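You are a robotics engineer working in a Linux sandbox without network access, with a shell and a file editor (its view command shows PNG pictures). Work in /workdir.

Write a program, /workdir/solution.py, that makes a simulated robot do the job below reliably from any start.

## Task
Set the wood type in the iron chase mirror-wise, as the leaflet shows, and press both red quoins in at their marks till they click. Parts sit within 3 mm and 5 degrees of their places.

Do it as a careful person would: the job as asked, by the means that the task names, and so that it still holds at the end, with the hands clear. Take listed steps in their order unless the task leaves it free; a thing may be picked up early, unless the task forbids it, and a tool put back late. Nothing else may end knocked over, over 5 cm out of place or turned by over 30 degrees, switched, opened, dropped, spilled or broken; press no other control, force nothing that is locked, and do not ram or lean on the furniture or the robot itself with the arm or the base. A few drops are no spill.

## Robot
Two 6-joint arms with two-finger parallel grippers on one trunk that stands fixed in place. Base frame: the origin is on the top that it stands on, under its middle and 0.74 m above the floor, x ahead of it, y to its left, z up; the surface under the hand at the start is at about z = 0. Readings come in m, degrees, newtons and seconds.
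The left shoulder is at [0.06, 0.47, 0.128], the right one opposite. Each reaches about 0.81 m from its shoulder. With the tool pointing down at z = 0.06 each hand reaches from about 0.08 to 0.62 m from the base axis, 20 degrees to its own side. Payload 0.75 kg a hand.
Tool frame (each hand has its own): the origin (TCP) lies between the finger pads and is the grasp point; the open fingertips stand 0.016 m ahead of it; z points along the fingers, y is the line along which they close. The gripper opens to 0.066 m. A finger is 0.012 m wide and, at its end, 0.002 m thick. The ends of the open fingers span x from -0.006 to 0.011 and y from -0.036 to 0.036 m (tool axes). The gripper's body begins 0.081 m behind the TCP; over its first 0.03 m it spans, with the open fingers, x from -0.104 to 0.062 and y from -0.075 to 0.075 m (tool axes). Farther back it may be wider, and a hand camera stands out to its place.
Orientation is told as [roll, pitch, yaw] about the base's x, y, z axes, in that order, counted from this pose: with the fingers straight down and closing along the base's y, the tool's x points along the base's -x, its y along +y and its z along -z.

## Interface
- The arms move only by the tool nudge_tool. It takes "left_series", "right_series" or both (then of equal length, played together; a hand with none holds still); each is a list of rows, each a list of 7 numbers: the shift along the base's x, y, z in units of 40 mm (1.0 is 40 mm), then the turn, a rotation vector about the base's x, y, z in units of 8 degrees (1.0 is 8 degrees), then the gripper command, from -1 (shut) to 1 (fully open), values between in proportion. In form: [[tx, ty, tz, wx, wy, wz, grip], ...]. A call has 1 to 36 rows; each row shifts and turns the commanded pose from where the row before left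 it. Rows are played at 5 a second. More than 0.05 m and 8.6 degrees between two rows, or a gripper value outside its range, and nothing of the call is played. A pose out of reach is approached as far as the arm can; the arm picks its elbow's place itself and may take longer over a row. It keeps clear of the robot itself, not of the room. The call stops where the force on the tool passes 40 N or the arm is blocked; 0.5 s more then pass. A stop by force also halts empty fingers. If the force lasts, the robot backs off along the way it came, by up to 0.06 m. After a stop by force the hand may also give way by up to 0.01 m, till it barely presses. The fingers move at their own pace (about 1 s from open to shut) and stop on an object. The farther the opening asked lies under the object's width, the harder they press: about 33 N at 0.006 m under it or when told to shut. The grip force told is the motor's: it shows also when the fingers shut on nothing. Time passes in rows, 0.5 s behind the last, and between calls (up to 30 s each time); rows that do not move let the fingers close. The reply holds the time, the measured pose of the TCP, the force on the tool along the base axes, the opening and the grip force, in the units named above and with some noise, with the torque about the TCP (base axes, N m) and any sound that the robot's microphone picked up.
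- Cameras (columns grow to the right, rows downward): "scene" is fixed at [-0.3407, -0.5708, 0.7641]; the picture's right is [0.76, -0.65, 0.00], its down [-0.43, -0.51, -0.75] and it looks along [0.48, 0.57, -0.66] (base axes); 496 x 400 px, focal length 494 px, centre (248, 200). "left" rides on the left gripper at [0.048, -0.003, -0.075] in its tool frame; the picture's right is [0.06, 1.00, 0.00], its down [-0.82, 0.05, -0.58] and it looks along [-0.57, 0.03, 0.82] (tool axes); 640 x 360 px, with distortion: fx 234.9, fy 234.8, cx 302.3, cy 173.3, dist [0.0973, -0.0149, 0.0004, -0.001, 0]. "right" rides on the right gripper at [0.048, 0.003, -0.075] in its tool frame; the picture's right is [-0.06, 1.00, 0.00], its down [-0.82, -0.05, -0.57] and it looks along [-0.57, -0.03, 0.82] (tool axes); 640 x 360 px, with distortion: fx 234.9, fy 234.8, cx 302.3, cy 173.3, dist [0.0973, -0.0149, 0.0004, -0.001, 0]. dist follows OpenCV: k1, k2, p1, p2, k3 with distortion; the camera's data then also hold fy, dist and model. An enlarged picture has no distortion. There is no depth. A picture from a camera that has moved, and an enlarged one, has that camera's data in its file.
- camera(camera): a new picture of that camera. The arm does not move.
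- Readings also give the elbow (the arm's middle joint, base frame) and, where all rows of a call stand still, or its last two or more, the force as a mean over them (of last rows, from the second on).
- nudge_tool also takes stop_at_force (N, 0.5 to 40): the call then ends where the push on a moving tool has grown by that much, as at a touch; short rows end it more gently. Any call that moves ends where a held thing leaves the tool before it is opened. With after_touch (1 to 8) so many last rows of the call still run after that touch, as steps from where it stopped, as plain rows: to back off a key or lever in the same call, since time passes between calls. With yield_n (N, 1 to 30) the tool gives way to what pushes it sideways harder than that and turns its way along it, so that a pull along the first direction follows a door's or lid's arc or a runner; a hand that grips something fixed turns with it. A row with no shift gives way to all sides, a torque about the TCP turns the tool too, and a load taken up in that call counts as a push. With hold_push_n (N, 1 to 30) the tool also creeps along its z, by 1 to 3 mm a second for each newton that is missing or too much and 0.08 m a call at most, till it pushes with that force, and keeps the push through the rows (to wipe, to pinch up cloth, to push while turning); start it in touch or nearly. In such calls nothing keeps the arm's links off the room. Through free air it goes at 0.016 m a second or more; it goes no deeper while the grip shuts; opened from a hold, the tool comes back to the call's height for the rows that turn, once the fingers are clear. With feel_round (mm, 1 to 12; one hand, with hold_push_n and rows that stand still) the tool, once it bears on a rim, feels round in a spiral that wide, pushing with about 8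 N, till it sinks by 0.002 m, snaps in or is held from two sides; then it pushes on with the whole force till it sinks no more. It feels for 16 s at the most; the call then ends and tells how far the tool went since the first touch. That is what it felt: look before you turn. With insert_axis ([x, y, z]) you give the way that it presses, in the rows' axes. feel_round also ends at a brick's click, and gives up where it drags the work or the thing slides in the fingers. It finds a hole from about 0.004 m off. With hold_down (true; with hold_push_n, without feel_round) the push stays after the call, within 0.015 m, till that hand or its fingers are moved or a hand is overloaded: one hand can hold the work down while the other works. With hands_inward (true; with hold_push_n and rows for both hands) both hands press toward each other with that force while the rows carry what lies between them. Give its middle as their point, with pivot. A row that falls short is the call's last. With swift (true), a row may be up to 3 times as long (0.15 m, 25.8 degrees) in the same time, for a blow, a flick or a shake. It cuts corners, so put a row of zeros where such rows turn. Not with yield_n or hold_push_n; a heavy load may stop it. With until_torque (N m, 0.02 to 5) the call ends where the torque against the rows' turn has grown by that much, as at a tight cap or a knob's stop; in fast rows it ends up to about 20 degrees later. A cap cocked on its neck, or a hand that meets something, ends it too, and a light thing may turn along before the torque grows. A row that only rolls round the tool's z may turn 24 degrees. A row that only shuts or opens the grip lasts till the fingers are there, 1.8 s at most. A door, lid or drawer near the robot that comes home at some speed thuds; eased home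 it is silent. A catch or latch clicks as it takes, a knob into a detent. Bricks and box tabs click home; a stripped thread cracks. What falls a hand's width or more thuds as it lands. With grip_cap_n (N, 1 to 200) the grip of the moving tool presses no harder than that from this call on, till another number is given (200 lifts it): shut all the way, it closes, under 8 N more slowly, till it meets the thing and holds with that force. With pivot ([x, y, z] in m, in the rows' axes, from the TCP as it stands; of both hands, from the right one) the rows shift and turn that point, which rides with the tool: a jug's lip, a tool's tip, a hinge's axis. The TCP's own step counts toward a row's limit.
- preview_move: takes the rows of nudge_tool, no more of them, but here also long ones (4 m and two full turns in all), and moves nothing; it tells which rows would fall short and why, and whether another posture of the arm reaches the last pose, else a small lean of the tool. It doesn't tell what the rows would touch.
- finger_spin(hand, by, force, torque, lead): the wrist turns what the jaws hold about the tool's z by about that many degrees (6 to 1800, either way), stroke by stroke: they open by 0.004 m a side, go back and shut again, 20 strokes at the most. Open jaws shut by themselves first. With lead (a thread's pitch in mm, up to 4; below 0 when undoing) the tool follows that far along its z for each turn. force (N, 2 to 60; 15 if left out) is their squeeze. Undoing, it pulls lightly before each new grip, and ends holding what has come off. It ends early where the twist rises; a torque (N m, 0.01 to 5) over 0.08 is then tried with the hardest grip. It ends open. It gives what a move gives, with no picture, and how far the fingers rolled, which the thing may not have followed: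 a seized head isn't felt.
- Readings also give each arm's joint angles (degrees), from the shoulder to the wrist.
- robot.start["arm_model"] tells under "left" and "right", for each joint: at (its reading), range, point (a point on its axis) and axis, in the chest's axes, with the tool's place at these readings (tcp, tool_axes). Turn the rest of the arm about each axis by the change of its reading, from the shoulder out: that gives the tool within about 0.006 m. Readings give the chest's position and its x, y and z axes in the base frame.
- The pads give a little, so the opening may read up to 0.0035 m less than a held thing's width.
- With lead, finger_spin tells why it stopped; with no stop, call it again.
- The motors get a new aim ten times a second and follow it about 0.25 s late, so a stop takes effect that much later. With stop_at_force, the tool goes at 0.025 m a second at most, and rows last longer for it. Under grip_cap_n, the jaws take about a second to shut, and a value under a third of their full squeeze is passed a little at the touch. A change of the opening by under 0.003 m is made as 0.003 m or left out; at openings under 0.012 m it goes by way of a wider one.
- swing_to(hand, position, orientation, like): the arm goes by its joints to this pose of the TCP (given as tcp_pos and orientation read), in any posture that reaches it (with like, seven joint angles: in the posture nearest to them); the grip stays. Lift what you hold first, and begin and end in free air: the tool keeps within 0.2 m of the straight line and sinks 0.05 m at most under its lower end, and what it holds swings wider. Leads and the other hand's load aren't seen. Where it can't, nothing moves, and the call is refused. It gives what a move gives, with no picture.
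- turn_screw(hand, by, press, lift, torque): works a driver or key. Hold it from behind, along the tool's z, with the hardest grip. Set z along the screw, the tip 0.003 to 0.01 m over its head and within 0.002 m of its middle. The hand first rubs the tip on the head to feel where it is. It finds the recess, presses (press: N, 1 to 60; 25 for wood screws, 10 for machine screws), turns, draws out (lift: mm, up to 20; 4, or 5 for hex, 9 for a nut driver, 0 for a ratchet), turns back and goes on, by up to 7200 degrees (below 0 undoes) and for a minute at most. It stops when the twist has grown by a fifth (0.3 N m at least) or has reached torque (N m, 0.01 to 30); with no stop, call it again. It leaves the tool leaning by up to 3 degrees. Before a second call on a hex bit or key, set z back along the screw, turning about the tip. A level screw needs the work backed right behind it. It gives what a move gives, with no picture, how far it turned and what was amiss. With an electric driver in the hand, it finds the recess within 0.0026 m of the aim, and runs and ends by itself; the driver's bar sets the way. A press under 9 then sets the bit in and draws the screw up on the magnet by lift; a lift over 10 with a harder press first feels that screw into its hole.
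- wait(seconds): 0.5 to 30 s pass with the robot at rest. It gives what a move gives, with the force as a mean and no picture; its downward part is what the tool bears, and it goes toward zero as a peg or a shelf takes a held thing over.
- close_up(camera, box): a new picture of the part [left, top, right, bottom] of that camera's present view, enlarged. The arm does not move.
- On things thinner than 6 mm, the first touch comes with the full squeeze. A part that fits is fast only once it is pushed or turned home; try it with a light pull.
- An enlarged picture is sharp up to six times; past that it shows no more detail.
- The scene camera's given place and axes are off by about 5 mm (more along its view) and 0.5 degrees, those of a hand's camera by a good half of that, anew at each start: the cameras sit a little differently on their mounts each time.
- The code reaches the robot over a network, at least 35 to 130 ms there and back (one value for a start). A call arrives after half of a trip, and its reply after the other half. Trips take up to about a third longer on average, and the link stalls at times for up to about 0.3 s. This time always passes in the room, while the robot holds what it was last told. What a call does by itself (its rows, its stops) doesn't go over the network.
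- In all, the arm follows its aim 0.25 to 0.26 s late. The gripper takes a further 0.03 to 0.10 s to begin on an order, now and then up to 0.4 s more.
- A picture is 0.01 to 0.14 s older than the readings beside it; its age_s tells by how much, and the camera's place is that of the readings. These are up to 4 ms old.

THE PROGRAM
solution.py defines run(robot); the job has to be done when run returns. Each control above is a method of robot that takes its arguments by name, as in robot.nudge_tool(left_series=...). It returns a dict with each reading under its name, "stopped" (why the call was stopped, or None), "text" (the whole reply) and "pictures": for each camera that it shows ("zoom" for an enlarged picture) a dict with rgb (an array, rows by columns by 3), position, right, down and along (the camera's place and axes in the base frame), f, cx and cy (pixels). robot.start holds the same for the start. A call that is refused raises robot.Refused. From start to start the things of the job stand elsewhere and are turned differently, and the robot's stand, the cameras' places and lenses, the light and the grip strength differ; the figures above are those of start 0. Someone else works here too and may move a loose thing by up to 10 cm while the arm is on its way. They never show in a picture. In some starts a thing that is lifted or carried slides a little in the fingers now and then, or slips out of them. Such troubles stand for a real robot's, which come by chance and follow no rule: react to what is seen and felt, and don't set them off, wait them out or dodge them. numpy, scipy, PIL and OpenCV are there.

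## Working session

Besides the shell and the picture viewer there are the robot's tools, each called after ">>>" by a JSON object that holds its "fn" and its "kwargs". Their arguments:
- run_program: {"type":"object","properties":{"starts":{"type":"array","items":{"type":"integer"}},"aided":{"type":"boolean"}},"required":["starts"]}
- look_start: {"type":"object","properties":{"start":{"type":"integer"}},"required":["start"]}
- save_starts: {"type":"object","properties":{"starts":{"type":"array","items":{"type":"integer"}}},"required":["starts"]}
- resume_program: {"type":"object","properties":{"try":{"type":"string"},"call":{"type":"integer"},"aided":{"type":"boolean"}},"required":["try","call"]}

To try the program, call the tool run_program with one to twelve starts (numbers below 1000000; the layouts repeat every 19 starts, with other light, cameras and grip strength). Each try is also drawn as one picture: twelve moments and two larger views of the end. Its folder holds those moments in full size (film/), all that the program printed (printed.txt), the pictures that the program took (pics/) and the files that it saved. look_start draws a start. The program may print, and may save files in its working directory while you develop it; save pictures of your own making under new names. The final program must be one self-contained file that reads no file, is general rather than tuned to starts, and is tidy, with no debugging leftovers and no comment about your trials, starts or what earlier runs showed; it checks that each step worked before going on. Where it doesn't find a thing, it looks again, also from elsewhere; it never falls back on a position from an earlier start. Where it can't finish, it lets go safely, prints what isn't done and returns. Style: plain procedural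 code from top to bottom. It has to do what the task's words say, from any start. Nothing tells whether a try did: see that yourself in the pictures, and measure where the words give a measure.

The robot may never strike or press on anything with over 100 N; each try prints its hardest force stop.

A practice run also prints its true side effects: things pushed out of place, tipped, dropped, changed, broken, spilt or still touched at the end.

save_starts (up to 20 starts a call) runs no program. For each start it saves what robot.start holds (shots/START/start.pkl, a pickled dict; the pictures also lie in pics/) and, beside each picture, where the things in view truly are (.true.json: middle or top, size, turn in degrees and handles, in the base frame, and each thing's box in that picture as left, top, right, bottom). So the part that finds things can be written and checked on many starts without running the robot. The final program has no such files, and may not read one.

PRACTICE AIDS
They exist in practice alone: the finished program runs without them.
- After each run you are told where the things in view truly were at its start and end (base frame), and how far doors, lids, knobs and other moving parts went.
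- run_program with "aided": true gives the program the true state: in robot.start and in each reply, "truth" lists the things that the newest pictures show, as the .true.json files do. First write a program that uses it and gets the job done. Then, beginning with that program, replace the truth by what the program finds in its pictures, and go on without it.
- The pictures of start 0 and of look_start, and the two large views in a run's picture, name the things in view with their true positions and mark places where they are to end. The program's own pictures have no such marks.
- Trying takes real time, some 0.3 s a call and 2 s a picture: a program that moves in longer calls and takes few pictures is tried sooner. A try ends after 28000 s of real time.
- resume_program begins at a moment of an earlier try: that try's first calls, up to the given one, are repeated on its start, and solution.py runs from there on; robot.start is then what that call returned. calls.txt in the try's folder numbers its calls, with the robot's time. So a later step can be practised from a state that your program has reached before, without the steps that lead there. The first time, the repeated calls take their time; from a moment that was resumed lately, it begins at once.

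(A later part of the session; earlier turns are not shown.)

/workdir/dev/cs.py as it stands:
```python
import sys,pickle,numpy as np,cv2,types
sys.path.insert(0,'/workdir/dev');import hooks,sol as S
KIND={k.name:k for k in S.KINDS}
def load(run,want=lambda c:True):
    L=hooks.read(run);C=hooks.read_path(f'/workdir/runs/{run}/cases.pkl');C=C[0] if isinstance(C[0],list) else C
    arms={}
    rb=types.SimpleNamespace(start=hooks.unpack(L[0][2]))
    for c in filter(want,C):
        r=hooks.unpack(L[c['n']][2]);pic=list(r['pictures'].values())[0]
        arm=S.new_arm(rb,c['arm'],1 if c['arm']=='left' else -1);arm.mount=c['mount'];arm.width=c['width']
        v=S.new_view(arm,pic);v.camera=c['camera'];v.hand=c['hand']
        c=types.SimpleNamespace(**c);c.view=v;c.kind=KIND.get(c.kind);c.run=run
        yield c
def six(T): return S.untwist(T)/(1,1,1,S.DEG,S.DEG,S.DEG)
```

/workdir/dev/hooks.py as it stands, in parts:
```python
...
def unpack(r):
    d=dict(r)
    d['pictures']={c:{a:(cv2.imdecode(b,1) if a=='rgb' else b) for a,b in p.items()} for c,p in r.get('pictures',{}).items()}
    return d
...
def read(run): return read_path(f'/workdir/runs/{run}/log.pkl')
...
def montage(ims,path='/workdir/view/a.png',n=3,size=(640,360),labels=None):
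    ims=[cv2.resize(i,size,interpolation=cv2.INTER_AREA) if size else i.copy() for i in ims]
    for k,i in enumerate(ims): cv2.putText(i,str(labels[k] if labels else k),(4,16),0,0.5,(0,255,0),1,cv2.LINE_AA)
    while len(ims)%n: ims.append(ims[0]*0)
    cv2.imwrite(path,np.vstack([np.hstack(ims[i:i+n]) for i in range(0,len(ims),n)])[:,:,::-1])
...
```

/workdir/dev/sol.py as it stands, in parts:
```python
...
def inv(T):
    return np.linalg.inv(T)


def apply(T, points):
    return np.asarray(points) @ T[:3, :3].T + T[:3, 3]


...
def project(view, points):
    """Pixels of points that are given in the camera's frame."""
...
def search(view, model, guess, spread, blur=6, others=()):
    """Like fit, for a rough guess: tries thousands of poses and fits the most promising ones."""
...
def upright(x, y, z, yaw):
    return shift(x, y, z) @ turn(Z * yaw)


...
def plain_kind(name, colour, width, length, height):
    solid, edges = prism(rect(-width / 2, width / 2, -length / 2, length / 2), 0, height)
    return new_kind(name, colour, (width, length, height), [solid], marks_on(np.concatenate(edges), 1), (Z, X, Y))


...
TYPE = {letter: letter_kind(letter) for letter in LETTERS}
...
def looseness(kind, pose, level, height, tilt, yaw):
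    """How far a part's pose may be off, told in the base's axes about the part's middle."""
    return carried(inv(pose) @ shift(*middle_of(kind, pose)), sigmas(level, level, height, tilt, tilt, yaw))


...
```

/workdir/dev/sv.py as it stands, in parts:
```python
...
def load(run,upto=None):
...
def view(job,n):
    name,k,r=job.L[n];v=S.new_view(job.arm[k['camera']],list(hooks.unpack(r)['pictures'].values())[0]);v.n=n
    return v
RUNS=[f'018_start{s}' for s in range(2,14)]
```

```bash
cd /workdir; cat src/h_set.py src/i_run.py; cat dev/hooks.py dev/dbg.py dev/t4.py dev/sv.py dev/f1.py dev/f2.py
```

```text
# ---------------------------------------------------------------- work in the chase

def see_chase(job, view):
    """The chase's pose as this view shows it, which takes up what error is left in the arm's readings."""
    if view.arm.load:
        view.arm.load.part.pose = view.hand @ inv(view.arm.load.grip)
    spread = carried(inv(job.chase) @ view.hand, sigmas(2.5, 2.5, 2.5, 0.6, 0.6, 0.6))
    found = fit(view, CHASE, job.chase, spread, (12, 6, 3, 2), solids_of(job.parts))
    note('chase', None, found, view)
    return found.pose if found.share > 0.33 else job.chase


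def measure_place(job, view, chase, part, guess):
    """Where a part lies in the chase; None if the view does not show it near the guess."""
    kind = part.kind
    others = ([moved(chase @ other.place, other.kind.box) for other in job.parts
               if other.place is not None and other is not part] + [moved(chase, solid) for solid in CHASE.solids])
    starts = [chase @ shift(x=x) @ guess for x in (0, -3, 3)]
    found = max((fit_part(view, kind, T, looseness(kind, T, 1.5, 1, 0.7, 1.5), others, 2) for T in starts), key=merit)
    note('place', part, found, view, inv(chase) @ found.pose)
    return inv(chase) @ found.pose if found.share > 0.45 else None


def view_forme(job, x):
    """A picture from above of the chase round this distance from its middle, and the chase's pose in it."""
    room = room_without(job, None)
    hands = [job.chase @ shift(x, 0, 125) @ turn(X * lean * DEG) @ turn(Z * np.pi) for lean in (0, 12, -12)]
    _, arm, hand = min(((cost_at(arm, shift(z=-HOVER) @ hand, OPEN, room) + 0.1 * k, arm, hand)
                        for arm in job.arms for k, hand in enumerate(hands)), key=lambda way: way[0])
    arm.opening = OPEN
    travel(job, arm, hand)
    view = look(arm, apply(job.chase, [(x - 65, -112, WALL), (x - 65, 112, WALL), (x + 65, 0, WALL)]))
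    return view, see_chase(job, view)


def new_slot(home, short=0, low=2.5, tilt=0, gap=3.5, lean=0):
    """Where a part belongs in the chase, and how it goes in.

    It comes down this much short of its place and a gap to the right of it, till its left end is this
    low over the floor. Tilted (degrees), it rests with its right end on the rim while it slides left.
    It leans (N) on what lies beyond it.
    """
    return Record(home=home, start=shift(x=-short) @ home, low=low, tilt=tilt * DEG, gap=gap, lean=lean)


def press_part(arm, chase, pose, force):
    """Brings the held part to a pose in the chase and presses; gives the pose that it has got to."""
    move(arm, chase @ pose @ arm.load.grip, 20, chase[:3, :3] @ force)
    return inv(chase) @ arm.hand @ inv(arm.load.grip)


def set_down(job, arm, slot):
    """Brings the held part down on the chase's floor, against what lies to its left."""
    part = arm.load.part
    left = apply(slot.start, part.kind.corners)[:, 1].max()
    tilted = shift(y=left) @ turn(-X * slot.tilt) @ shift(y=-left) @ slot.start
    for _ in range(3):
        travel(job, arm, job.chase @ shift(0, -slot.gap, 35) @ tilted @ arm.load.grip)
        check_grip(job, arm)
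        chase = see_chase(job, look(arm))
        settle(arm, chase @ shift(0, -slot.gap, 19 if slot.tilt else 24) @ tilted @ arm.load.grip)
        low, weight = shift(0, -slot.gap, slot.low) @ tilted, 2 * bool(slot.tilt)
        if slot.tilt:
            place = press_part(arm, chase, shift(z=6) @ low, (0, 0, 0))
            trace('near', inv(tilted) @ place)
            place = press_part(arm, chase, low, (slot.lean, 0, -weight))
        else:
            settle(arm, chase @ low @ arm.load.grip, 1.2, 40)
            place = inv(chase) @ arm.hand @ inv(arm.load.grip)
        trace('low', inv(tilted) @ place)
        aside = 0.5
        for force in (3, 5.5, 8):
            for pose in [shift(z=slot.low) @ tilted] * (force == 3) + [slot.start]:
                down = 3 if pose is slot.start else weight
                place = press_part(arm, chase, shift(y=aside) @ pose, (slot.lean, force, -down))
                aside = np.clip(place[1, 3] - pose[1, 3], -3, 7)
                trace('down' if pose is slot.start else 'left', inv(slot.start) @ place)
            if place[2, 3] < (4.5 if part.kind is QUOIN else 3):
                return chase, place
        move(arm, arm.hand, 30, (0, 0, 0))
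        move(arm, shift(z=30) @ arm.hand, 30)
    raise Trouble('the %s does not go down into its place' % part.kind.name)


def press_home(arm, hand):
    """Presses down harder and harder till it clicks."""
    for force in (8, 14, 20, 25, 29, 33):
        if 'click' in arm.heard:
            break
        move(arm, hand, 20, -force * Z)
        trace('press %d' % force, inv(hand) @ arm.hand, arm)
    return 'click' in arm.heard


def insert(job, arm, slot):
    part = arm.load.part
    arm.heard = ''
    chase, place = set_down(job, arm, slot)
    if part.kind is QUOIN:
        part.clicked = press_home(arm, arm.hand)
        place = inv(chase) @ arm.hand @ inv(arm.load.grip)
    guess = upright(*place[:2, 3], 0, heading(place))
    let_go(arm, job.chase @ guess, 4)
    set_jaws(arm, OPEN)
    chase = see_chase(job, look(arm))
    view = look(arm, around(part.kind, chase @ guess, 10) if part.kind.size[0] < 60 else None)
    place = measure_place(job, view, chase, part, guess)
    if place is None:
        place = measure_place(job, *view_forme(job, guess[0, 3]), part, guess)
    if place is None:
        lose(job, part)
        raise Trouble('the %s is not where it was set down' % part.kind.name)
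    part.pose = job.chase @ place
    miss = untwist(inv(slot.start) @ place)
    if np.linalg.norm(miss[3:]) > 5 * DEG or miss[2] > 3.5 or abs(miss[0]) > 5 or abs(miss[1]) > 9:
        raise Trouble('the %s does not sit right' % part.kind.name)
    part.place, part.slot = place, slot


def push_home(job, parts, force):
    """Pushes parts toward the far wall with the tips of the shut fingers, leaning so that they touch them low."""
    fingers = [turn(-Y * 28 * DEG) @ shift(x=-2) @ turn(Z * yaw) for yaw in (np.pi / 2, -np.pi / 2)]
    outside = stacked(grown([job.leaflet], 15) + grown(TRUNK, 25))
    behind = [shift(part.place[0, 3] - part.kind.size[1] / 2 - 5, part.place[1, 3]) for part in parts]
    _, arm, tips = min(((sum(cost_at(arm, job.chase @ spot @ tips, 0, outside) for spot in behind), arm, tips)
                        for arm in job.arms for tips in fingers), key=lambda way: way[0])
    arm.opening = OPEN
    travel(job, arm, job.chase @ shift(z=50) @ behind[len(parts) // 2] @ tips)
    chase = see_chase(job, look(arm))
    set_jaws(arm, 0)
    for part, spot in zip(parts, behind):
        first, last = (12.5, 8.5) if part.kind is THICK else (6, 5.5)
        home = shift(part.slot.home[0, 3] - part.kind.size[1] / 2, spot[1, 3], last)
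        move(arm, chase @ shift(z=30) @ spot @ tips, 60)
        settle(arm, chase @ shift(z=first) @ spot @ tips, 2, 40)
        move(arm, chase @ home @ tips, 20, chase[:3, 0] * force)
        trace('push ' + part.kind.name, inv(home) @ inv(chase) @ arm.hand @ inv(tips))
        move(arm, arm.hand, 30, (0, 0, 0))
        move(arm, shift(*chase[:3, :3] @ (-4, 0, 25)) @ arm.hand, 50)
        part.place = shift(x=part.slot.home[0, 3] - part.place[0, 3]) @ part.place
    move(arm, shift(z=30) @ arm.hand, 60)


def inspect(job, parts):
    """Measures from above where these parts lie; gives those that are short of their places."""
    view, chase = view_forme(job, np.mean([part.slot.home[0, 3] for part in parts]))
    for part in parts:
        place = measure_place(job, view, chase, part, part.place)
        if place is not None:
            part.place, part.pose = place, job.chase @ place
    return [part for part in parts if (part.slot.home - part.place)[0, 3] > 1.5]


def tighten(job, parts, pushed):
    """Pushes the given ones home, or each of the parts for itself, till none of them is short of its place."""
    short = parts
    for force in (3, 5, 8):
        push_home(job, pushed or short, force)
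        for part in short:
            part.place = shift(x=(part.slot.home - part.place)[0, 3]) @ part.place
            part.pose = job.chase @ part.place
        short = inspect(job, parts)
        if not short:
            return
    print('Not quite home:', ', '.join(part.kind.name for part in short))


# ---------------------------------------------------------------- the job

def look_round(job, spot):
    """Wide views of the table round this spot."""
    arm = min(job.arms, key=lambda arm: np.linalg.norm((spot - arm.shoulder)[:2]))
    line = spot - arm.shoulder
    bearing, radius = -arm.side * np.arctan2(line[1], line[0]) / DEG, np.hypot(*line[:2])
    views = []
    for roll, aside, short in ((0, 0, 0), (90, 0, 0), (-90, 0, 0), (0, 0, 90), (45, -70, -30), (-45, 70, -30)):
        distance = np.clip(radius - short, 190, 480)
        hand = station(arm, bearing + aside / distance / DEG, distance, 170, roll)
        if cost_at(arm, shift(z=-HOVER) @ hand, OPEN, room_without(job, None)) < 20 and trunk_room(hand, OPEN) > 40:
            arm.opening = OPEN
            travel(job, arm, hand)
            views.append(look(arm))
    return views


def choose(job, kind, slot):
    """A loose part that is of this kind, or else the likeliest to be; looks for more where there is none."""
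    for attempt in range(3):
        while job.lost:
            lost = job.lost.pop()
            views = look_round(job, lost.spot)
            find_parts(job, views)
            find_parts(job, views, [lost.kind], True)
        loose = [part for part in job.parts if part.place is None and part.kind.colour == kind.colour]
        fitting = [part for part in loose if part.kind is kind]
        if fitting:
            return min(fitting, key=lambda part: abs(part.pose[1, 3] - (job.chase @ slot.home)[1, 3]))
        doubtful = [part for part in loose if not part.sure and part.rivals.get(kind.name, 999) < 60 + 1000 * attempt]
        if doubtful:
            part = min(doubtful, key=lambda part: part.rivals.get(kind.name, 999))
            part.kind = kind
            return part
        for arm in job.arms:
            arm.opening = OPEN
            travel(job, arm, station(arm, *REST))
            find_parts(job, survey(arm, 5 * (-1) ** attempt), tumbled=attempt > 0)
    raise Trouble('no %s is to be seen' % kind.name)


def recover(job):
    """Leaves both hands empty and in free air."""
    for arm in job.arms:
        load = arm.load
        if load and arm.width < span(load.part.kind, load.grip) - 4:
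            load.part.pose, arm.load = arm.hand @ inv(load.grip), None
            lose(job, load.part)
        if arm.load is None and 1 < arm.width < 50 and arm.opening == 0:
            set_jaws(arm, arm.width + 6)
        if arm.hand[2, 3] < 55:
            move(arm, shift(z=60 - arm.hand[2, 3]) @ arm.hand, 40)
        if arm.load:
            kind, room = load.part.kind, room_without(job, load.part)
            rests = [way_down(arm, kind, load.grip, pose, room) for pose, _ in free_rests(job, kind, room, 400, True)]
            put_down(job, arm, min(rests, key=lambda rest: rest.cost))


def set_part(job, kind, slot):
    for _ in range(14):
        try:
            recover(job)
            part = choose(job, kind, slot)
            step = plan(job, part, slot)
            tell(part, step)
            part.pose = part.pose @ step.half
            pick_up(job, step.arm, part, step.grip)
            if step.rest is None:
                insert(job, step.arm, slot)
                return part
            put_down(job, step.arm, step.rest)
        except Trouble as trouble:
            print('Trying again:', trouble)
    raise Trouble('the %s is not set' % kind.name)


def get_bearings(job):
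    for arm in job.arms:
        calibrate_camera(arm)
    for arm in job.arms:
        job.views += survey(arm)
    if not find_chase(job):
        raise Trouble('the chase is not to be seen')
    for arm in job.arms:
        calibrate_arm(job, arm)
    find_leaflet(job)
    find_parts(job, job.views)


def set_forme(job):
    far = DEPTH
    for (row, reglet), short in zip(ROWS, (6.5, 9)):
        left, parts = BREADTH, []
        for kind in row:
            home = upright(far - TYPE_LENGTH / 2, left - 0.25 - kind.size[0] / 2, 0, -np.pi / 2)
            parts.append(set_part(job, kind, new_slot(home, short, 14 if len(parts) == len(row) - 1 else 2.5)))
            left -= kind.size[0] + 0.25
        far -= TYPE_LENGTH + reglet.size[1]
        home = upright(far + reglet.size[1] / 2, 0, 0, -np.pi / 2)
        if reglet is THICK:
            tighten(job, parts, None)
            slot = new_slot(home, 6.3, 0, 3.3, 6, 0.5)
        else:
            slot = new_slot(home, 9 + max((part.slot.home - part.place)[0, 3] for part in parts), 0, 3.3, 6)
        parts.append(set_part(job, reglet, slot))
        tighten(job, parts, parts[-1:])
    for y in (MARK, -MARK):
        set_part(job, QUOIN, new_slot(shift((far - DEPTH) / 2, y), 0, 2, 6.5, 3.5, 0.5))
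    inspect(job, [part for part in job.parts if part.place is not None])


def run(robot):
    job = Record(arms=[new_arm(robot, 'left', 1), new_arm(robot, 'right', -1)], views=[], sightings=[],
                 parts=[], lost=[], dice=np.random.default_rng(0))
    try:
        get_bearings(job)
        set_forme(job)
    except Trouble as trouble:
        print('Not done:', trouble)
    recover(job)
    for arm in job.arms:
        travel(job, arm, station(arm, *REST))
import pickle, numpy as np, cv2, time
np.set_printoptions(precision=2,suppress=True,linewidth=200)
def pack(r):
    d=dict(r)
    d['pictures']={c:{a:(cv2.imencode('.png',b)[1] if a=='rgb' else b) for a,b in p.items()} for c,p in r.get('pictures',{}).items()}
    return d
def unpack(r):
    d=dict(r)
    d['pictures']={c:{a:(cv2.imdecode(b,1) if a=='rgb' else b) for a,b in p.items()} for c,p in r.get('pictures',{}).items()}
    return d
LIMIT=[1100,3000]
class Recorder:
    def __init__(s,robot):
        s.robot=robot;s.start=robot.start;s.Refused=robot.Refused;s.f=open('log.pkl','wb');s.n=0;s.last=robot.start;s.t0=time.time()
        pickle.dump(('start',{},pack(robot.start)),s.f)
    def __getattr__(s,name):
        if name.startswith('__'): raise AttributeError(name)
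        def call(**k):
            if s.n>LIMIT[0] or time.time()-s.t0>LIMIT[1]: raise End('limit')
            r=getattr(s.robot,name)(**k);s.n+=1;s.last=r;pickle.dump((name,k,pack(r)),s.f);s.f.flush();return r
        return call
def read(run): return read_path(f'/workdir/runs/{run}/log.pkl')
def read_path(p):
    out=[]
    with open(p,'rb') as f:
        while True:
            try: out.append(pickle.load(f))
            except Exception: return out
class End(BaseException): pass
class Replay:
    class Refused(Exception): pass
    def __init__(s,run,strict=False):
        s.L=read(run);s.n=0;s.start=s.last=unpack(s.L[0][2]);s.strict=strict
    def __getattr__(s,name):
        if name.startswith('__'): raise AttributeError(name)
        def call(**k):
            s.n+=1
            if s.n>=len(s.L): raise End('log over')
            if s.L[s.n][0]!=name: raise End(f'diverged at {s.n}: {name} / {s.L[s.n][0]}')
            s.last=unpack(s.L[s.n][2]);return s.last
        return call
def montage(ims,path='/workdir/view/a.png',n=3,size=(640,360),labels=None):
    ims=[cv2.resize(i,size,interpolation=cv2.INTER_AREA) if size else i.copy() for i in ims]
    for k,i in enumerate(ims): cv2.putText(i,str(labels[k] if labels else k),(4,16),0,0.5,(0,255,0),1,cv2.LINE_AA)
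    while len(ims)%n: ims.append(ims[0]*0)
    cv2.imwrite(path,np.vstack([np.hstack(ims[i:i+n]) for i in range(0,len(ims),n)])[:,:,::-1])
def draw(S,view,found,im=None,k=1,mask=True):
    if im is None:
        im=((view.rgb/255.)**0.7*255).astype(np.uint8)
        if mask:
            cs,_=cv2.findContours(view.covered.astype(np.uint8),cv2.RETR_LIST,cv2.CHAIN_APPROX_NONE);cv2.drawContours(im,cs,-1,(0,120,255),1)
        im=cv2.resize(im,None,fx=k,fy=k,interpolation=cv2.INTER_CUBIC)
    if found is None or not len(found.marks): return im
    uv=S.project(view,S.apply(S.inv(view.camera)@found.pose,found.marks[:,0]))
    for i,p in enumerate(uv):
        c=(0,255,255) if not hasattr(found,'hit') else (0,255,0) if found.hit[i]>0.4 else (255,0,0)
        cv2.circle(im,tuple(np.round(((p+.5)*k-.5)*8).astype(int).tolist()),7,c,-1,cv2.LINE_AA,3)
    return im
"""Development logging: wraps run() and gives note/trace/tell."""
import hooks,numpy as np,cv2,types,pickle,time,os,traceback,builtins
def attach(G,replay=None):
    S=types.SimpleNamespace(**G);DEG=G['DEG'];st=types.SimpleNamespace(robot=None,t0=time.time(),f=None,job=None,im=None,key=None)
    def log(*a):
        print('[%d]'%st.robot.n,*a,file=st.f or None,flush=True)
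    def six(T): return ' '.join('%.1f'%v for v in G['untwist'](T)/(1,1,1,DEG,DEG,DEG))
    def note(what,part,found,view,extra=None):
        s='%s %s share %.2f n %d strain %.1f'%(what,found.kind.name if hasattr(found,'kind') else '',found.share,len(found.marks),found.strain)
        if hasattr(found,'lead'): s+=' lead %.0f'%found.lead
        if what=='grip': s+=' | moved '+six(G['inv'](view.hand)@found.pose@view.arm.load.grip)+' | grip '+six(G['inv'](found.pose)@view.hand)+' w %.1f'%view.arm.width
        elif what=='chase': s+=' | '+six(G['inv'](st.job.chase)@found.pose)
        elif extra is not None: s+=' | '+six(extra)
        else: s+=' | '+six(found.pose)
        log('   ',s)
        if st.f:
            os.makedirs('fit',exist_ok=True)
            key=(st.robot.n,id(view));st.im=hooks.draw(S,view,found,im=st.im if st.key==key else None,k=1280/view.rgb.shape[1]*0.625,mask=False);st.key=key
            cv2.imwrite('fit/%04d_%s.jpg'%(st.robot.n,what),st.im[:,:,::-1])
            job=st.job
            others=G['in_the_way'](job,part) if what in('identify','second','place') else G['solids_of'](job.parts) if what=='chase' else []
            pickle.dump(dict(what=what,n=st.robot.n,kind=found.kind.name if hasattr(found,'kind') else '',pose=found.pose,share=found.share,camera=view.camera,hand=view.hand,mount=view.arm.mount,width=view.arm.width,others=others,arm=view.arm.name),st.cases);st.cases.flush()
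    def trace(what,T,arm=None):
        r=st.robot.last;log('   ',what,six(T),*([r.get(arm.name+'_wrist_force'),[l for l in r['text'].split('\n') if 'click' in l or 'sound' in l or 'hear' in l]] if arm else []))
    def tell(part,step):
        log(part.kind.name,six(part.pose),step.arm.name,'cost %.1f'%step.cost,'grip',six(step.grip),'' if step.rest is None else 'via '+six(step.rest.pose),'t %.0f'%(time.time()-st.t0))
    def pr(*a):
        builtins.print('[%d]'%st.robot.n,*a)
        if st.f: log('!!',*a)
    G.update(note=note,trace=trace,tell=tell,print=pr)
    gb=G['get_bearings']
    def get_bearings(job):
        st.job=job;gb(job)
        if st.f: pickle.dump(dict(chase=job.chase,leaflet=job.leaflet,arms={a.name:(a.mount,a.offset) for a in job.arms},parts=[(p.kind.name,p.pose) for p in job.parts],n=st.robot.n),open('bearings.pkl','wb'))
        log('chase',six(job.chase),[np.round(a.offset/DEG,1) for a in job.arms],len(job.sightings))
        log([(p.kind.name.replace('letter ',''),*np.round(p.pose[:2,3]).astype(int).tolist()) for p in job.parts])
    G['get_bearings']=get_bearings
    run0=G['run']
    def run(robot):
        if replay: st.robot=robot
        else: st.robot=hooks.Recorder(robot);st.f=open('dbg.txt','w');st.cases=open('cases.pkl','wb')
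        try: run0(st.robot)
        except hooks.End as e: pr('cut off',e)
        except Exception:
            traceback.print_exc();log(traceback.format_exc())
    G['run']=run
    return st


import sys; sys.path.insert(0,'/workdir/dev')
import hooks, dbg
dbg.attach(globals())
import sys,pickle,numpy as np,cv2,types,time
sys.path.insert(0,'/workdir/dev');import hooks,sol as S
from cs import six,KIND
def kind_of(name):
    if 'ampersand' in name: return S.TYPE['&']
    if 'letter' in name: return S.TYPE[name.split()[1].upper()]
    return KIND.get(name,S.QUOIN)
def load(run,upto=None):
    L=hooks.read(run);B=pickle.load(open(f'/workdir/runs/{run}/bearings.pkl','rb'))
    rb=types.SimpleNamespace(start=hooks.unpack(L[0][2]))
    arms={n:S.new_arm(rb,n,s) for n,s in(('left',1),('right',-1))}
    for n,a in arms.items(): a.mount,a.offset=B['arms'][n];a.width=66
    job=S.Record(arms=list(arms.values()),chase=B['chase'],leaflet=B['leaflet'],parts=[],lost=[],views=[],dice=np.random.default_rng(0),L=L,arm=arms,B=B)
    cams=[n for n in range(1,B['n']+1) if L[n][0]=='camera']
    first={s:[n for n in cams if L[n][1]['camera']==s] for s in arms}
    # the survey: 18 pictures in a row from the left, then 18 from the right
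    names=[L[n][1]['camera'][0] for n in cams];k=''.join(names).index('l'*18+'r'*18)
    for n in cams[k:k+36]: job.views.append(view(job,n))
    job.truth={}
    for n in range(cams[k],cams[k+35]+1):
        for o in L[n][2].get('truth',[]): job.truth[(o['name'],tuple(o['centre']))]=o
    job.truth=list(job.truth.values())
    return job
def view(job,n):
    name,k,r=job.L[n];v=S.new_view(job.arm[k['camera']],list(hooks.unpack(r)['pictures'].values())[0]);v.n=n
    return v
RUNS=[f'018_start{s}' for s in range(2,14)]
from sv import *
from multiprocessing import Pool
def one(run):
    job=load(run);t=time.time();S.find_parts(job,job.views);t=time.time()-t
    out=[];used=set();errs=[]
    for o in job.truth:
        c=np.array(o['centre'][:2])*1000;k=kind_of(o['name'])
        d=[np.linalg.norm(S.middle_of(p.kind,p.pose)[:2]-c) for p in job.parts];i=int(np.argmin(d));p=job.parts[i]
        if d[i]>(25 if k.size[0]<60 else 60): out.append('MISS %s %s'%(k.name,c.round()));continue
        used.add(i)
        if p.kind is not k: out.append('%s as %s'%(k.name,p.kind.name));continue
        if d[i]>10: out.append('%s off %.0f'%(k.name,d[i]))
        if k is not S.QUOIN:
            per=180 if len(k.turns)>1 else 360;e=(S.heading(p.pose)/S.DEG-o['yaw']+per/2)%per-per/2
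            if abs(e)>6: out.append('%s yaw %.0f'%(k.name,e))
    out+=['extra %s %s'%(p.kind.name,p.pose[:2,3].round()) for i,p in enumerate(job.parts) if i not in used]
    return '%s %d/%d %.0fs %s'%(run[4:],len(job.parts),len(job.truth),t,'; '.join(out).replace('letter ',''))
if __name__=='__main__':
    runs=[f'018_start{a}' if a.isdigit() else a for a in sys.argv[1:]] or RUNS
    with Pool(2) as P:
        for s in P.imap(one,runs): print(s,flush=True)
from sv import *
ims=[];labs=[]
for a in sys.argv[1:]:
    s,x,y=a.split(',');job=load(f'018_start{s}');c=np.array([float(x),float(y)])
    o=min(job.truth,key=lambda o:np.linalg.norm(np.array(o['centre'][:2])*1000-c));k=kind_of(o['name'])
    pose=S.upright(*np.array(o['centre'][:2])*1000,0,o['yaw']*S.DEG)
    if k is S.QUOIN: pose=pose@S.turn(S.Z*np.pi/2)@S.ways_to_lie(k,False)[1]
    vs=[v for v in job.views if S.in_sight(v,S.apply(pose,k.corners)).sum()>=6]
    vs=sorted(vs,key=lambda v:np.linalg.norm(v.camera[:2,3]-c))[:4]
    known=S.grown(S.fixtures(job),9)
    for v in vs:
        f=S.search(v,k,pose,S.looseness(k,pose,4,1.5,0.5,2),4);f.kind=k
        ps=[p for p in S.patches(v,known) if np.linalg.norm(p.points[:,:2]-f.pose[:2,3],axis=1).min()<15]
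        im=hooks.draw(S,v,None,k=3,mask=False);uv=S.project(v,S.apply(S.inv(v.camera),S.middle_of(k,f.pose)))
        im2=hooks.draw(S,v,f,k=3,mask=False)
        ims.append(cv2.getRectSubPix(im,(260,240),tuple((uv*3).tolist())));labs.append(f'{s} {k.name[-8:]} d{np.linalg.norm(v.camera[:2,3]-c):.0f} {f.share:.2f} z{f.pose[2,3]:.1f}')
        print(s,k.name,v.n,'d %.0f share %.2f hits %.0f conv %s'%(np.linalg.norm(v.camera[:2,3]-c),f.share,f.hits,S.convincing(v,f)),six(S.inv(pose)@f.pose)[:3].round(),[(p.colour,len(p.points),int(p.rank)) for p in ps])
hooks.montage(ims,n=6,size=None,labels=labs)
```

View /workdir/start0/pics/000_scene.png

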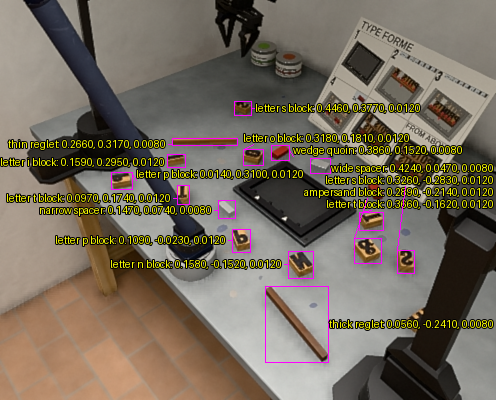

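```bash
cd /workdir; ls runs; cd dev; python3 - <<'E'
from sv import *
job=load('018_start7')
hooks.montage([v.rgb for v in job.views],n=6,size=(320,180),labels=[v.n for v in job.views])
for o in job.truth: print(o['name'],np.round(np.array(o['centre'])*1000),o['yaw'],np.round(np.array(o['size'])*1000,1))
print(job.chase)
E
```

```text
002_start1
003_start0
004_start0
005_start0
006_start0
007_start0
007_start1
008_start0
009_start0
010_start0
010_start20
011_start0
012_start0
013_start10
013_start12
013_start3
013_start5
013_start9
014_start0
014_start15
015_start0
015_start1
016_start0
016_start1
017_start0
017_start1
017_start2
017_start3
018_start10
018_start11
018_start12
018_start13
018_start2
018_start3
018_start4
018_start5
018_start6
018_start7
018_start8
018_start9
letter p block [  60. -328.   12.] -147.0 [28. 42. 23.]
letter o block [330. 422.  12.] 82.0 [31. 42. 23.]
letter t block [  85. -223.   12.] 150.0 [25. 42. 23.]
letter s block [336. 201.  12.] -8.0 [26. 42. 23.]
wide spacer [464. -28.   8.] -72.0 [26. 42. 16.]
ampersand block [ 122. -143.   12.] 111.0 [36. 42. 23.]
thin reglet [396. 339.   8.] -92.0 [172.   8.  16.]
letter p block [148. 372.  12.] 16.0 [28. 42. 23.]
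letter r block [ 480. -199.   12.] 143.0 [30. 42. 23.]
letter i block [158.  14.  12.] 3.0 [14. 42. 23.]
letter n block [ 362. -237.   12.] -4.0 [32. 42. 23.]
letter t block [445. 237.  12.] 148.0 [25. 42. 23.]
letter s block [ 258. -256.   12.] 171.0 [26. 42. 23.]
narrow spacer [241. 247.   8.] -70.0 [16. 42. 16.]
thick reglet [ 360. -318.    8.] -3.0 [172.  13.  16.]
letter k block [ 308. -384.   12.] -87.0 [34. 42. 23.]
wedge quoin [494.  97.   8.] 75.0 [44. 16. 22.]
wedge quoin [401. -28.   8.] -179.0 [44. 16. 22.]
[[  1.    -0.     0.   282.45]
 [  0.     1.     0.     0.27]
 [  0.     0.     1.    12.  ]
 [  0.     0.     0.     1.  ]]
```

View /workdir/view/a.png

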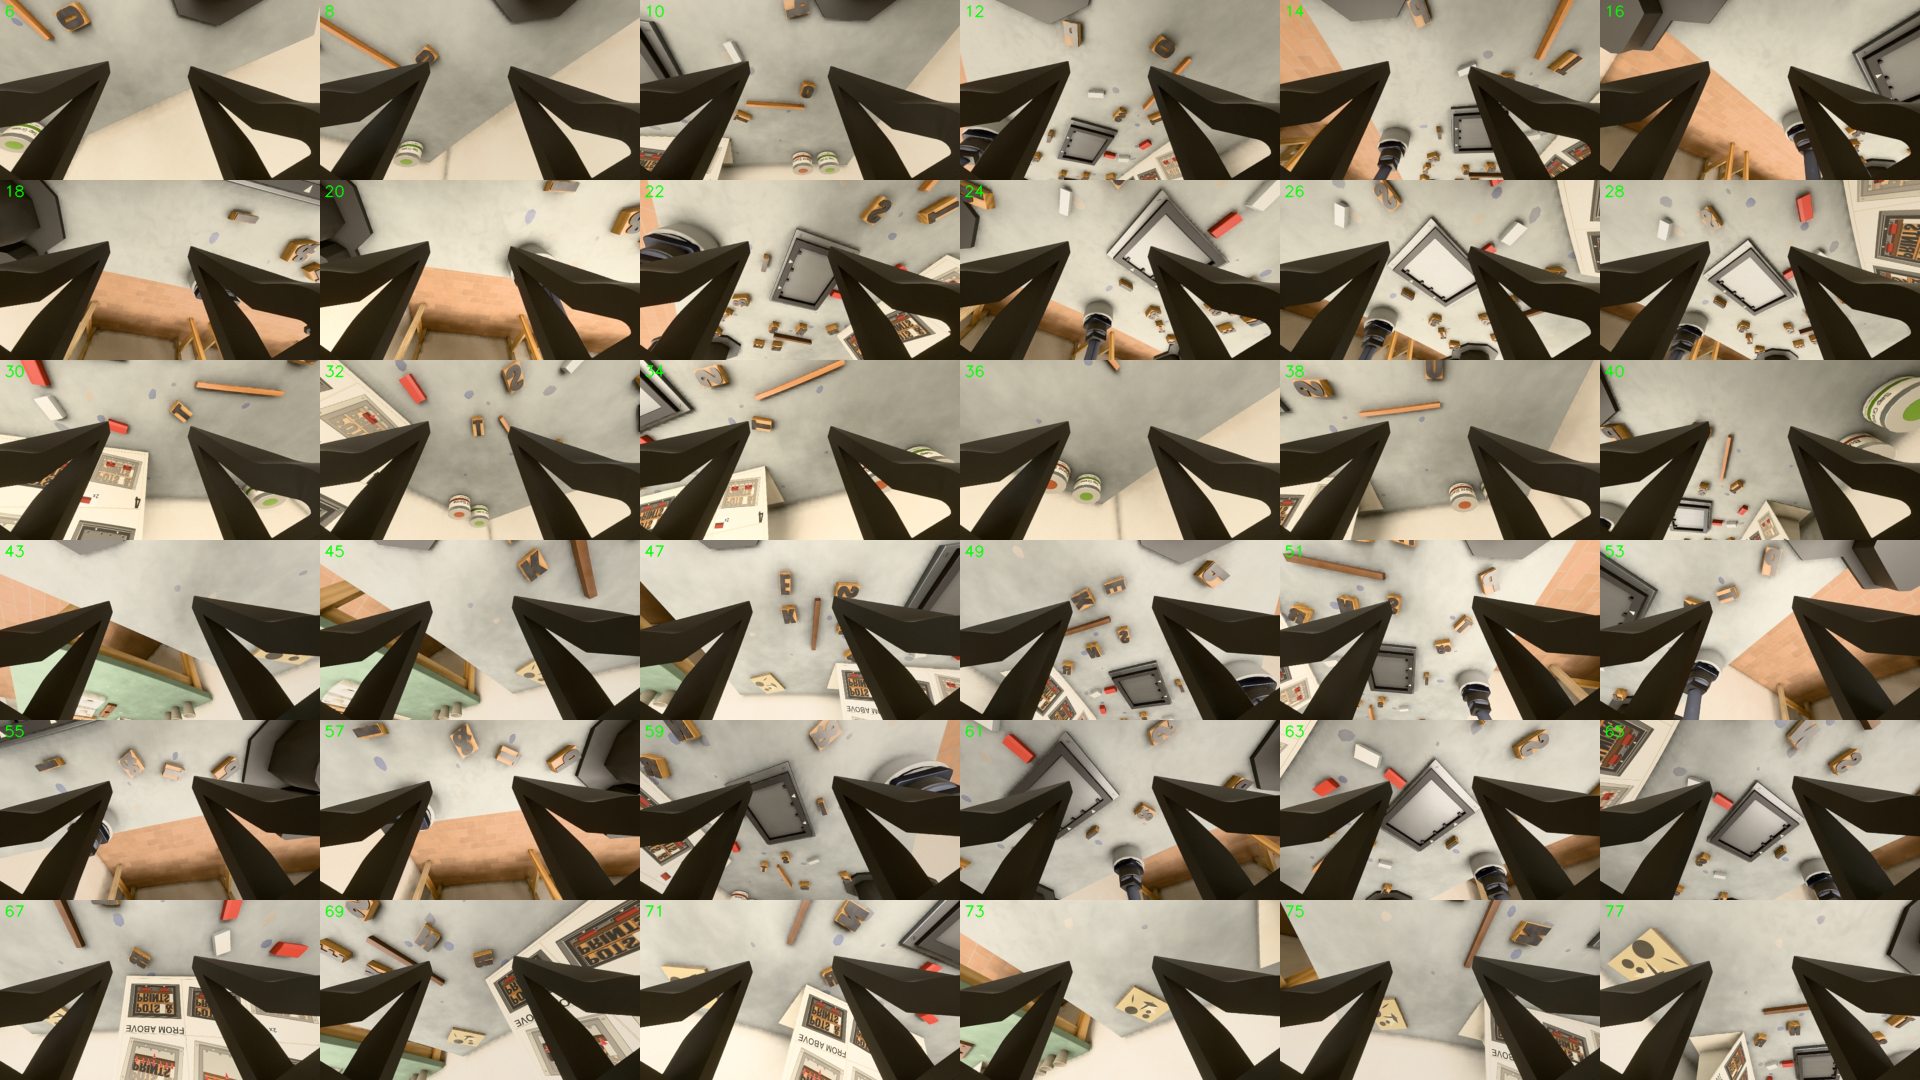

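```bash
cd /workdir/dev; python3 - <<'E'
from sv import *
ims=[];labs=[]
for run in RUNS[:8]:
    L=hooks.read(run);T,N=pickle.load(open(f'/workdir/runs/{run}/notes.pkl','rb'))
    got=set()
    for n,k,pose,arm in N:
        k=k.replace('letter ','')
        if k in got or len(got)>=6: continue
        r=hooks.unpack(L[n][2])
        if 'zoom' not in r['pictures']: continue
        got.add(k);ims.append(r['pictures']['zoom']['rgb']);labs.append(f'{run[9:]} {k} {n}')
    while len(ims)%6: ims.append(ims[0]*0);labs.append('')
hooks.montage(ims,n=6,size=(320,180),labels=labs)
print(N[:8])
E
```

```text
[(115, 'letter I', array([[   0.01,    1.  ,    0.  ,  306.23],
       [  -1.  ,    0.01,    0.  , -472.75],
       [   0.  ,   -0.  ,    1.  ,    0.03],
       [   0.  ,    0.  ,    0.  ,    1.  ]]), 'right'), (117, 'letter I', array([[   0.01,    1.  ,    0.  ,  306.23],
       [  -1.  ,    0.01,    0.  , -472.75],
       [   0.  ,   -0.  ,    1.  ,    0.03],
       [   0.  ,    0.  ,    0.  ,    1.  ]]), 'right'), (122, 'quoin', array([[  -0.01,   -0.2 ,    0.98,  398.54],
       [  -0.  ,    0.98,    0.2 , -311.62],
       [  -1.  ,   -0.  ,   -0.01,    8.17],
       [   0.  ,    0.  ,    0.  ,    1.  ]]), 'right'), (124, 'quoin', array([[  -0.01,   -0.2 ,    0.98,  398.54],
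       [  -0.  ,    0.98,    0.2 , -311.62],
       [  -1.  ,   -0.  ,   -0.01,    8.17],
       [   0.  ,    0.  ,    0.  ,    1.  ]]), 'right'), (128, 'quoin', array([[   0.01,   -0.21,    0.98,  470.11],
       [   0.  ,    0.98,    0.21, -115.68],
       [  -1.  ,   -0.  ,    0.01,    8.  ],
       [   0.  ,    0.  ,    0.  ,    1.  ]]), 'right'), (130, 'quoin', array([[   0.01,   -0.21,    0.98,  470.11],
       [   0.  ,    0.98,    0.21, -115.68],
       [  -1.  ,   -0.  ,    0.01,    8.  ],
       [   0.  ,    0.  ,    0.  ,    1.  ]]), 'right'), (136, 'wide spacer', array([[  0.78,   0.63,   0.  , 228.  ],
       [ -0.63,   0.78,   0.  , 226.  ],
       [  0.  ,   0.  ,   1.  ,   0.  ],
       [  0.  ,   0.  ,   0.  ,   1.  ]]), 'left'), (138, 'wide spacer', array([[  0.78,   0.63,   0.  , 228.  ],
       [ -0.63,   0.78,   0.  , 226.  ],
       [  0.  ,   0.  ,   1.  ,   0.  ],
       [  0.  ,   0.  ,   0.  ,   1.  ]]), 'left')]
```

View /workdir/view/a.png

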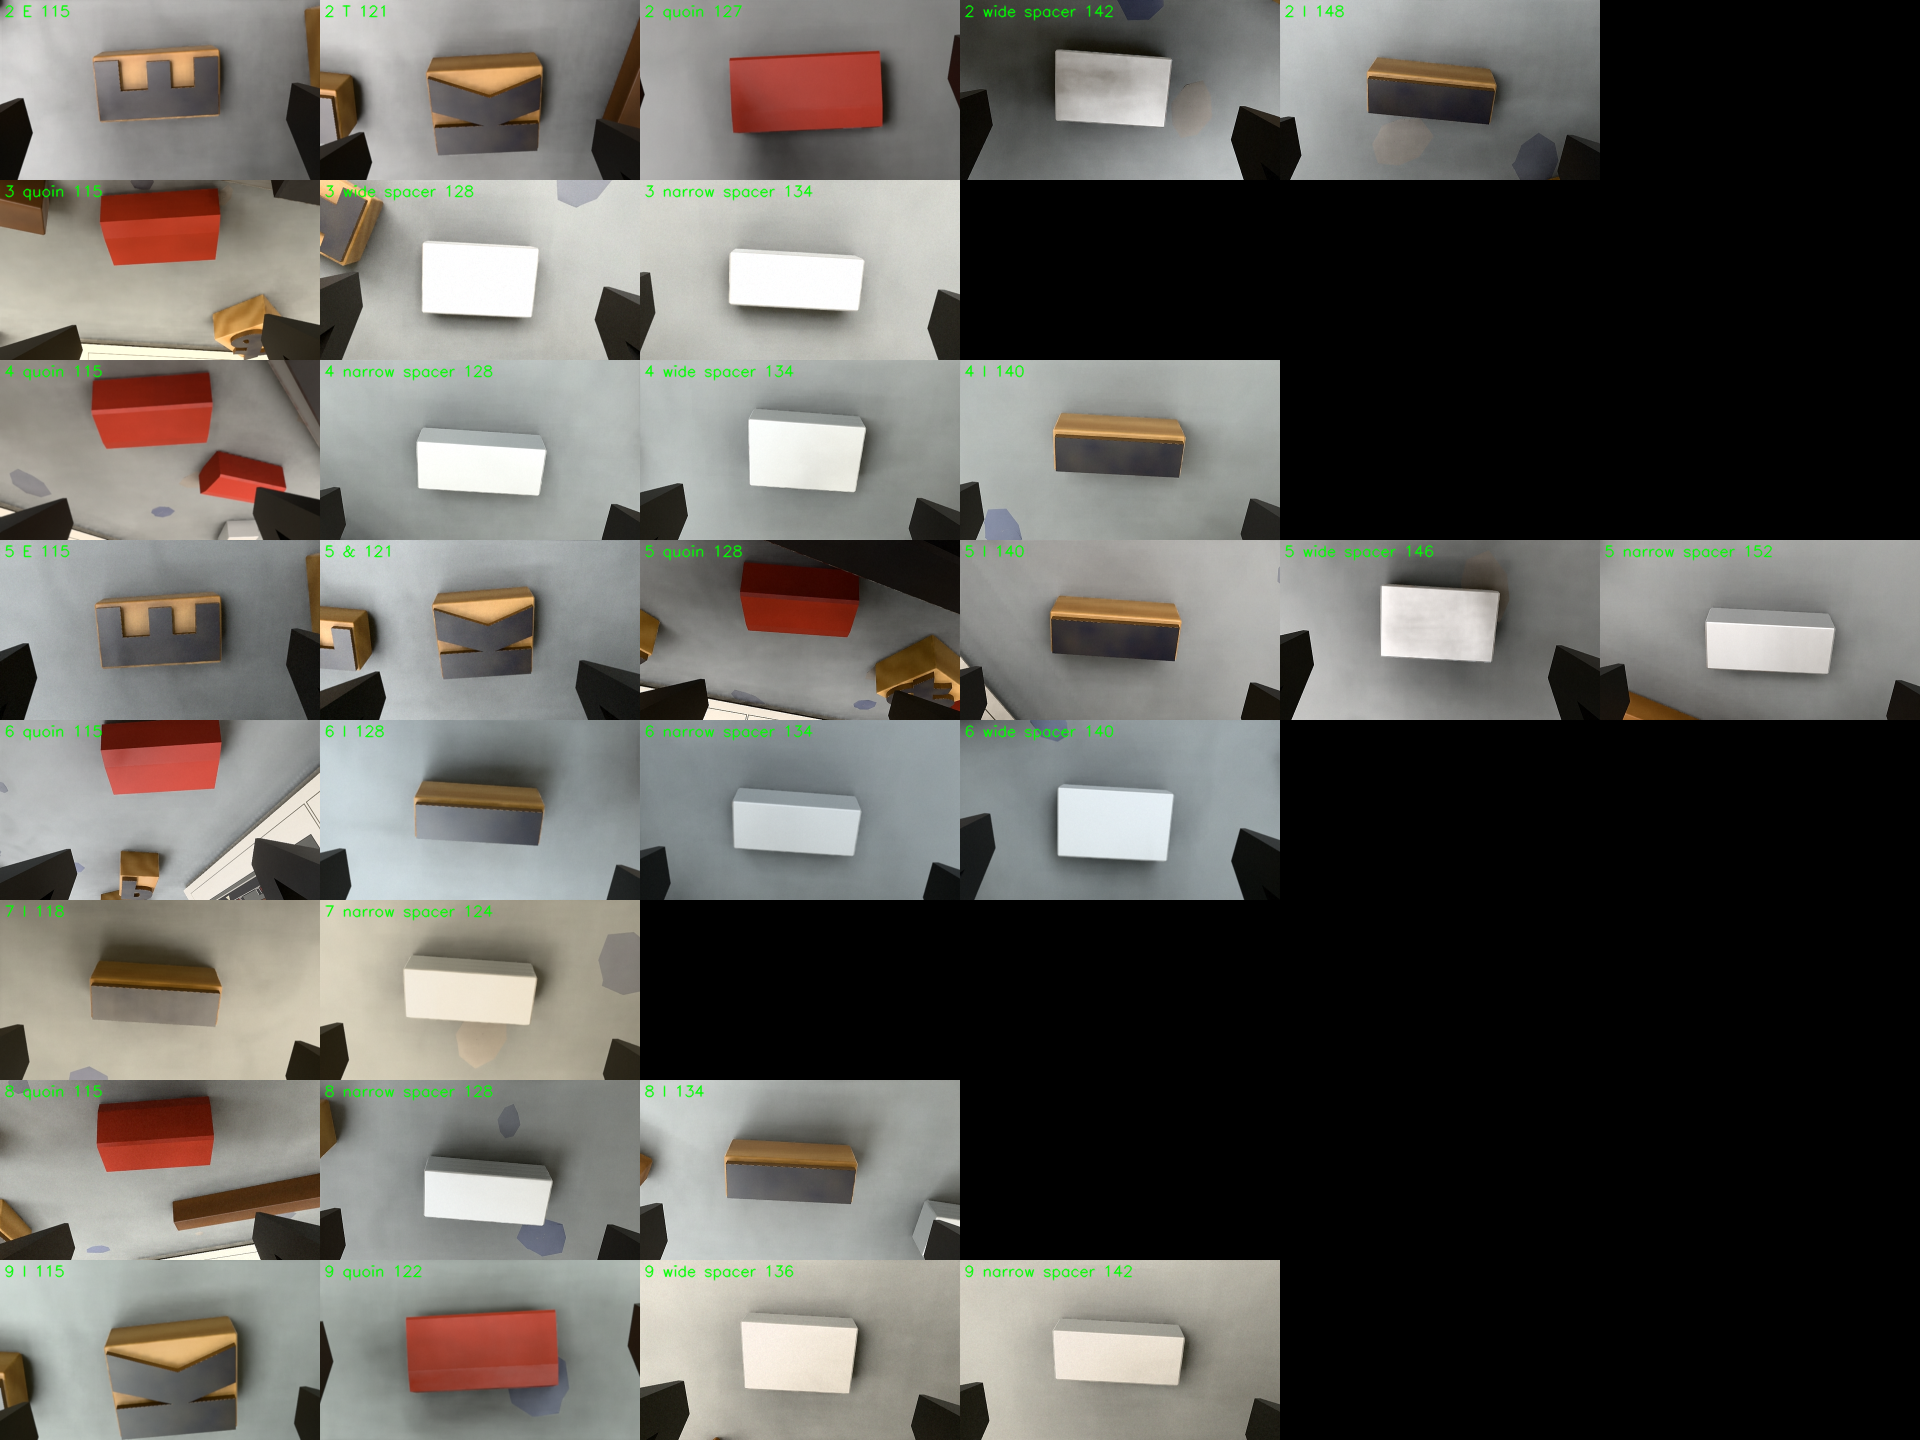

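```bash
cd /workdir/dev; python3 - <<'E'
from sv import *
ims=[]
for run,n,L in(('018_start9',115,'K'),('018_start2',121,'K'),('018_start5',121,'K'),('018_start5',115,'E'),('018_start2',115,'E'),('018_start4',140,'I')):
    job=load(run);v=view(job,n)
    o=[o for o in job.truth if f'letter {L.lower()} ' in o['name']]
    if not o:
        k=[o for o in job.truth if 'letter k' in o['name']][0];o=[dict(centre=[.23,k['centre'][1]],yaw=-90,size=[.0217])]
    o=o[0]
    pose=S.upright(*np.array(o['centre'][:2])*1000,0,o['yaw']*S.DEG);w=o['size'][0]*1000
    k=S.TYPE[L] if L!='K' else S.plain_kind('k','wood',33.8,42,20)
    f=S.search(v,k,pose,S.looseness(k,pose,3,1,0.4,2),6)
    print(run,L,w,f.share,six(S.inv(pose)@f.pose))
    x,y=np.meshgrid(np.arange(-20,20,.08),np.arange(24,-24,-.08))
    uv=S.project(v,S.apply(S.inv(v.camera)@f.pose,np.stack([x,y,x*0+23],-1))).astype(np.float32)
    im=cv2.remap(v.rgb,uv,None,cv2.INTER_CUBIC)
    for t in range(-20,21,5):
        cv2.line(im,(int((t+20)/.08),0),(int((t+20)/.08),599),(0,255,0) if t==0 else (0,160,255),1);cv2.line(im,(0,int((24-t)/.08)),(499,int((24-t)/.08)),(0,255,0) if t==0 else (0,160,255),1)
    ims.append(im)
hooks.montage(ims,n=3,size=None)
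E
```

```text
018_start9 K 34.0 0.680653429034915 [-1.35  1.49  1.16  0.06 -0.42 -0.23]Traceback (most recent call last):
  File "<stdin>", line 7, in <module>
IndexError: list index out of range
```

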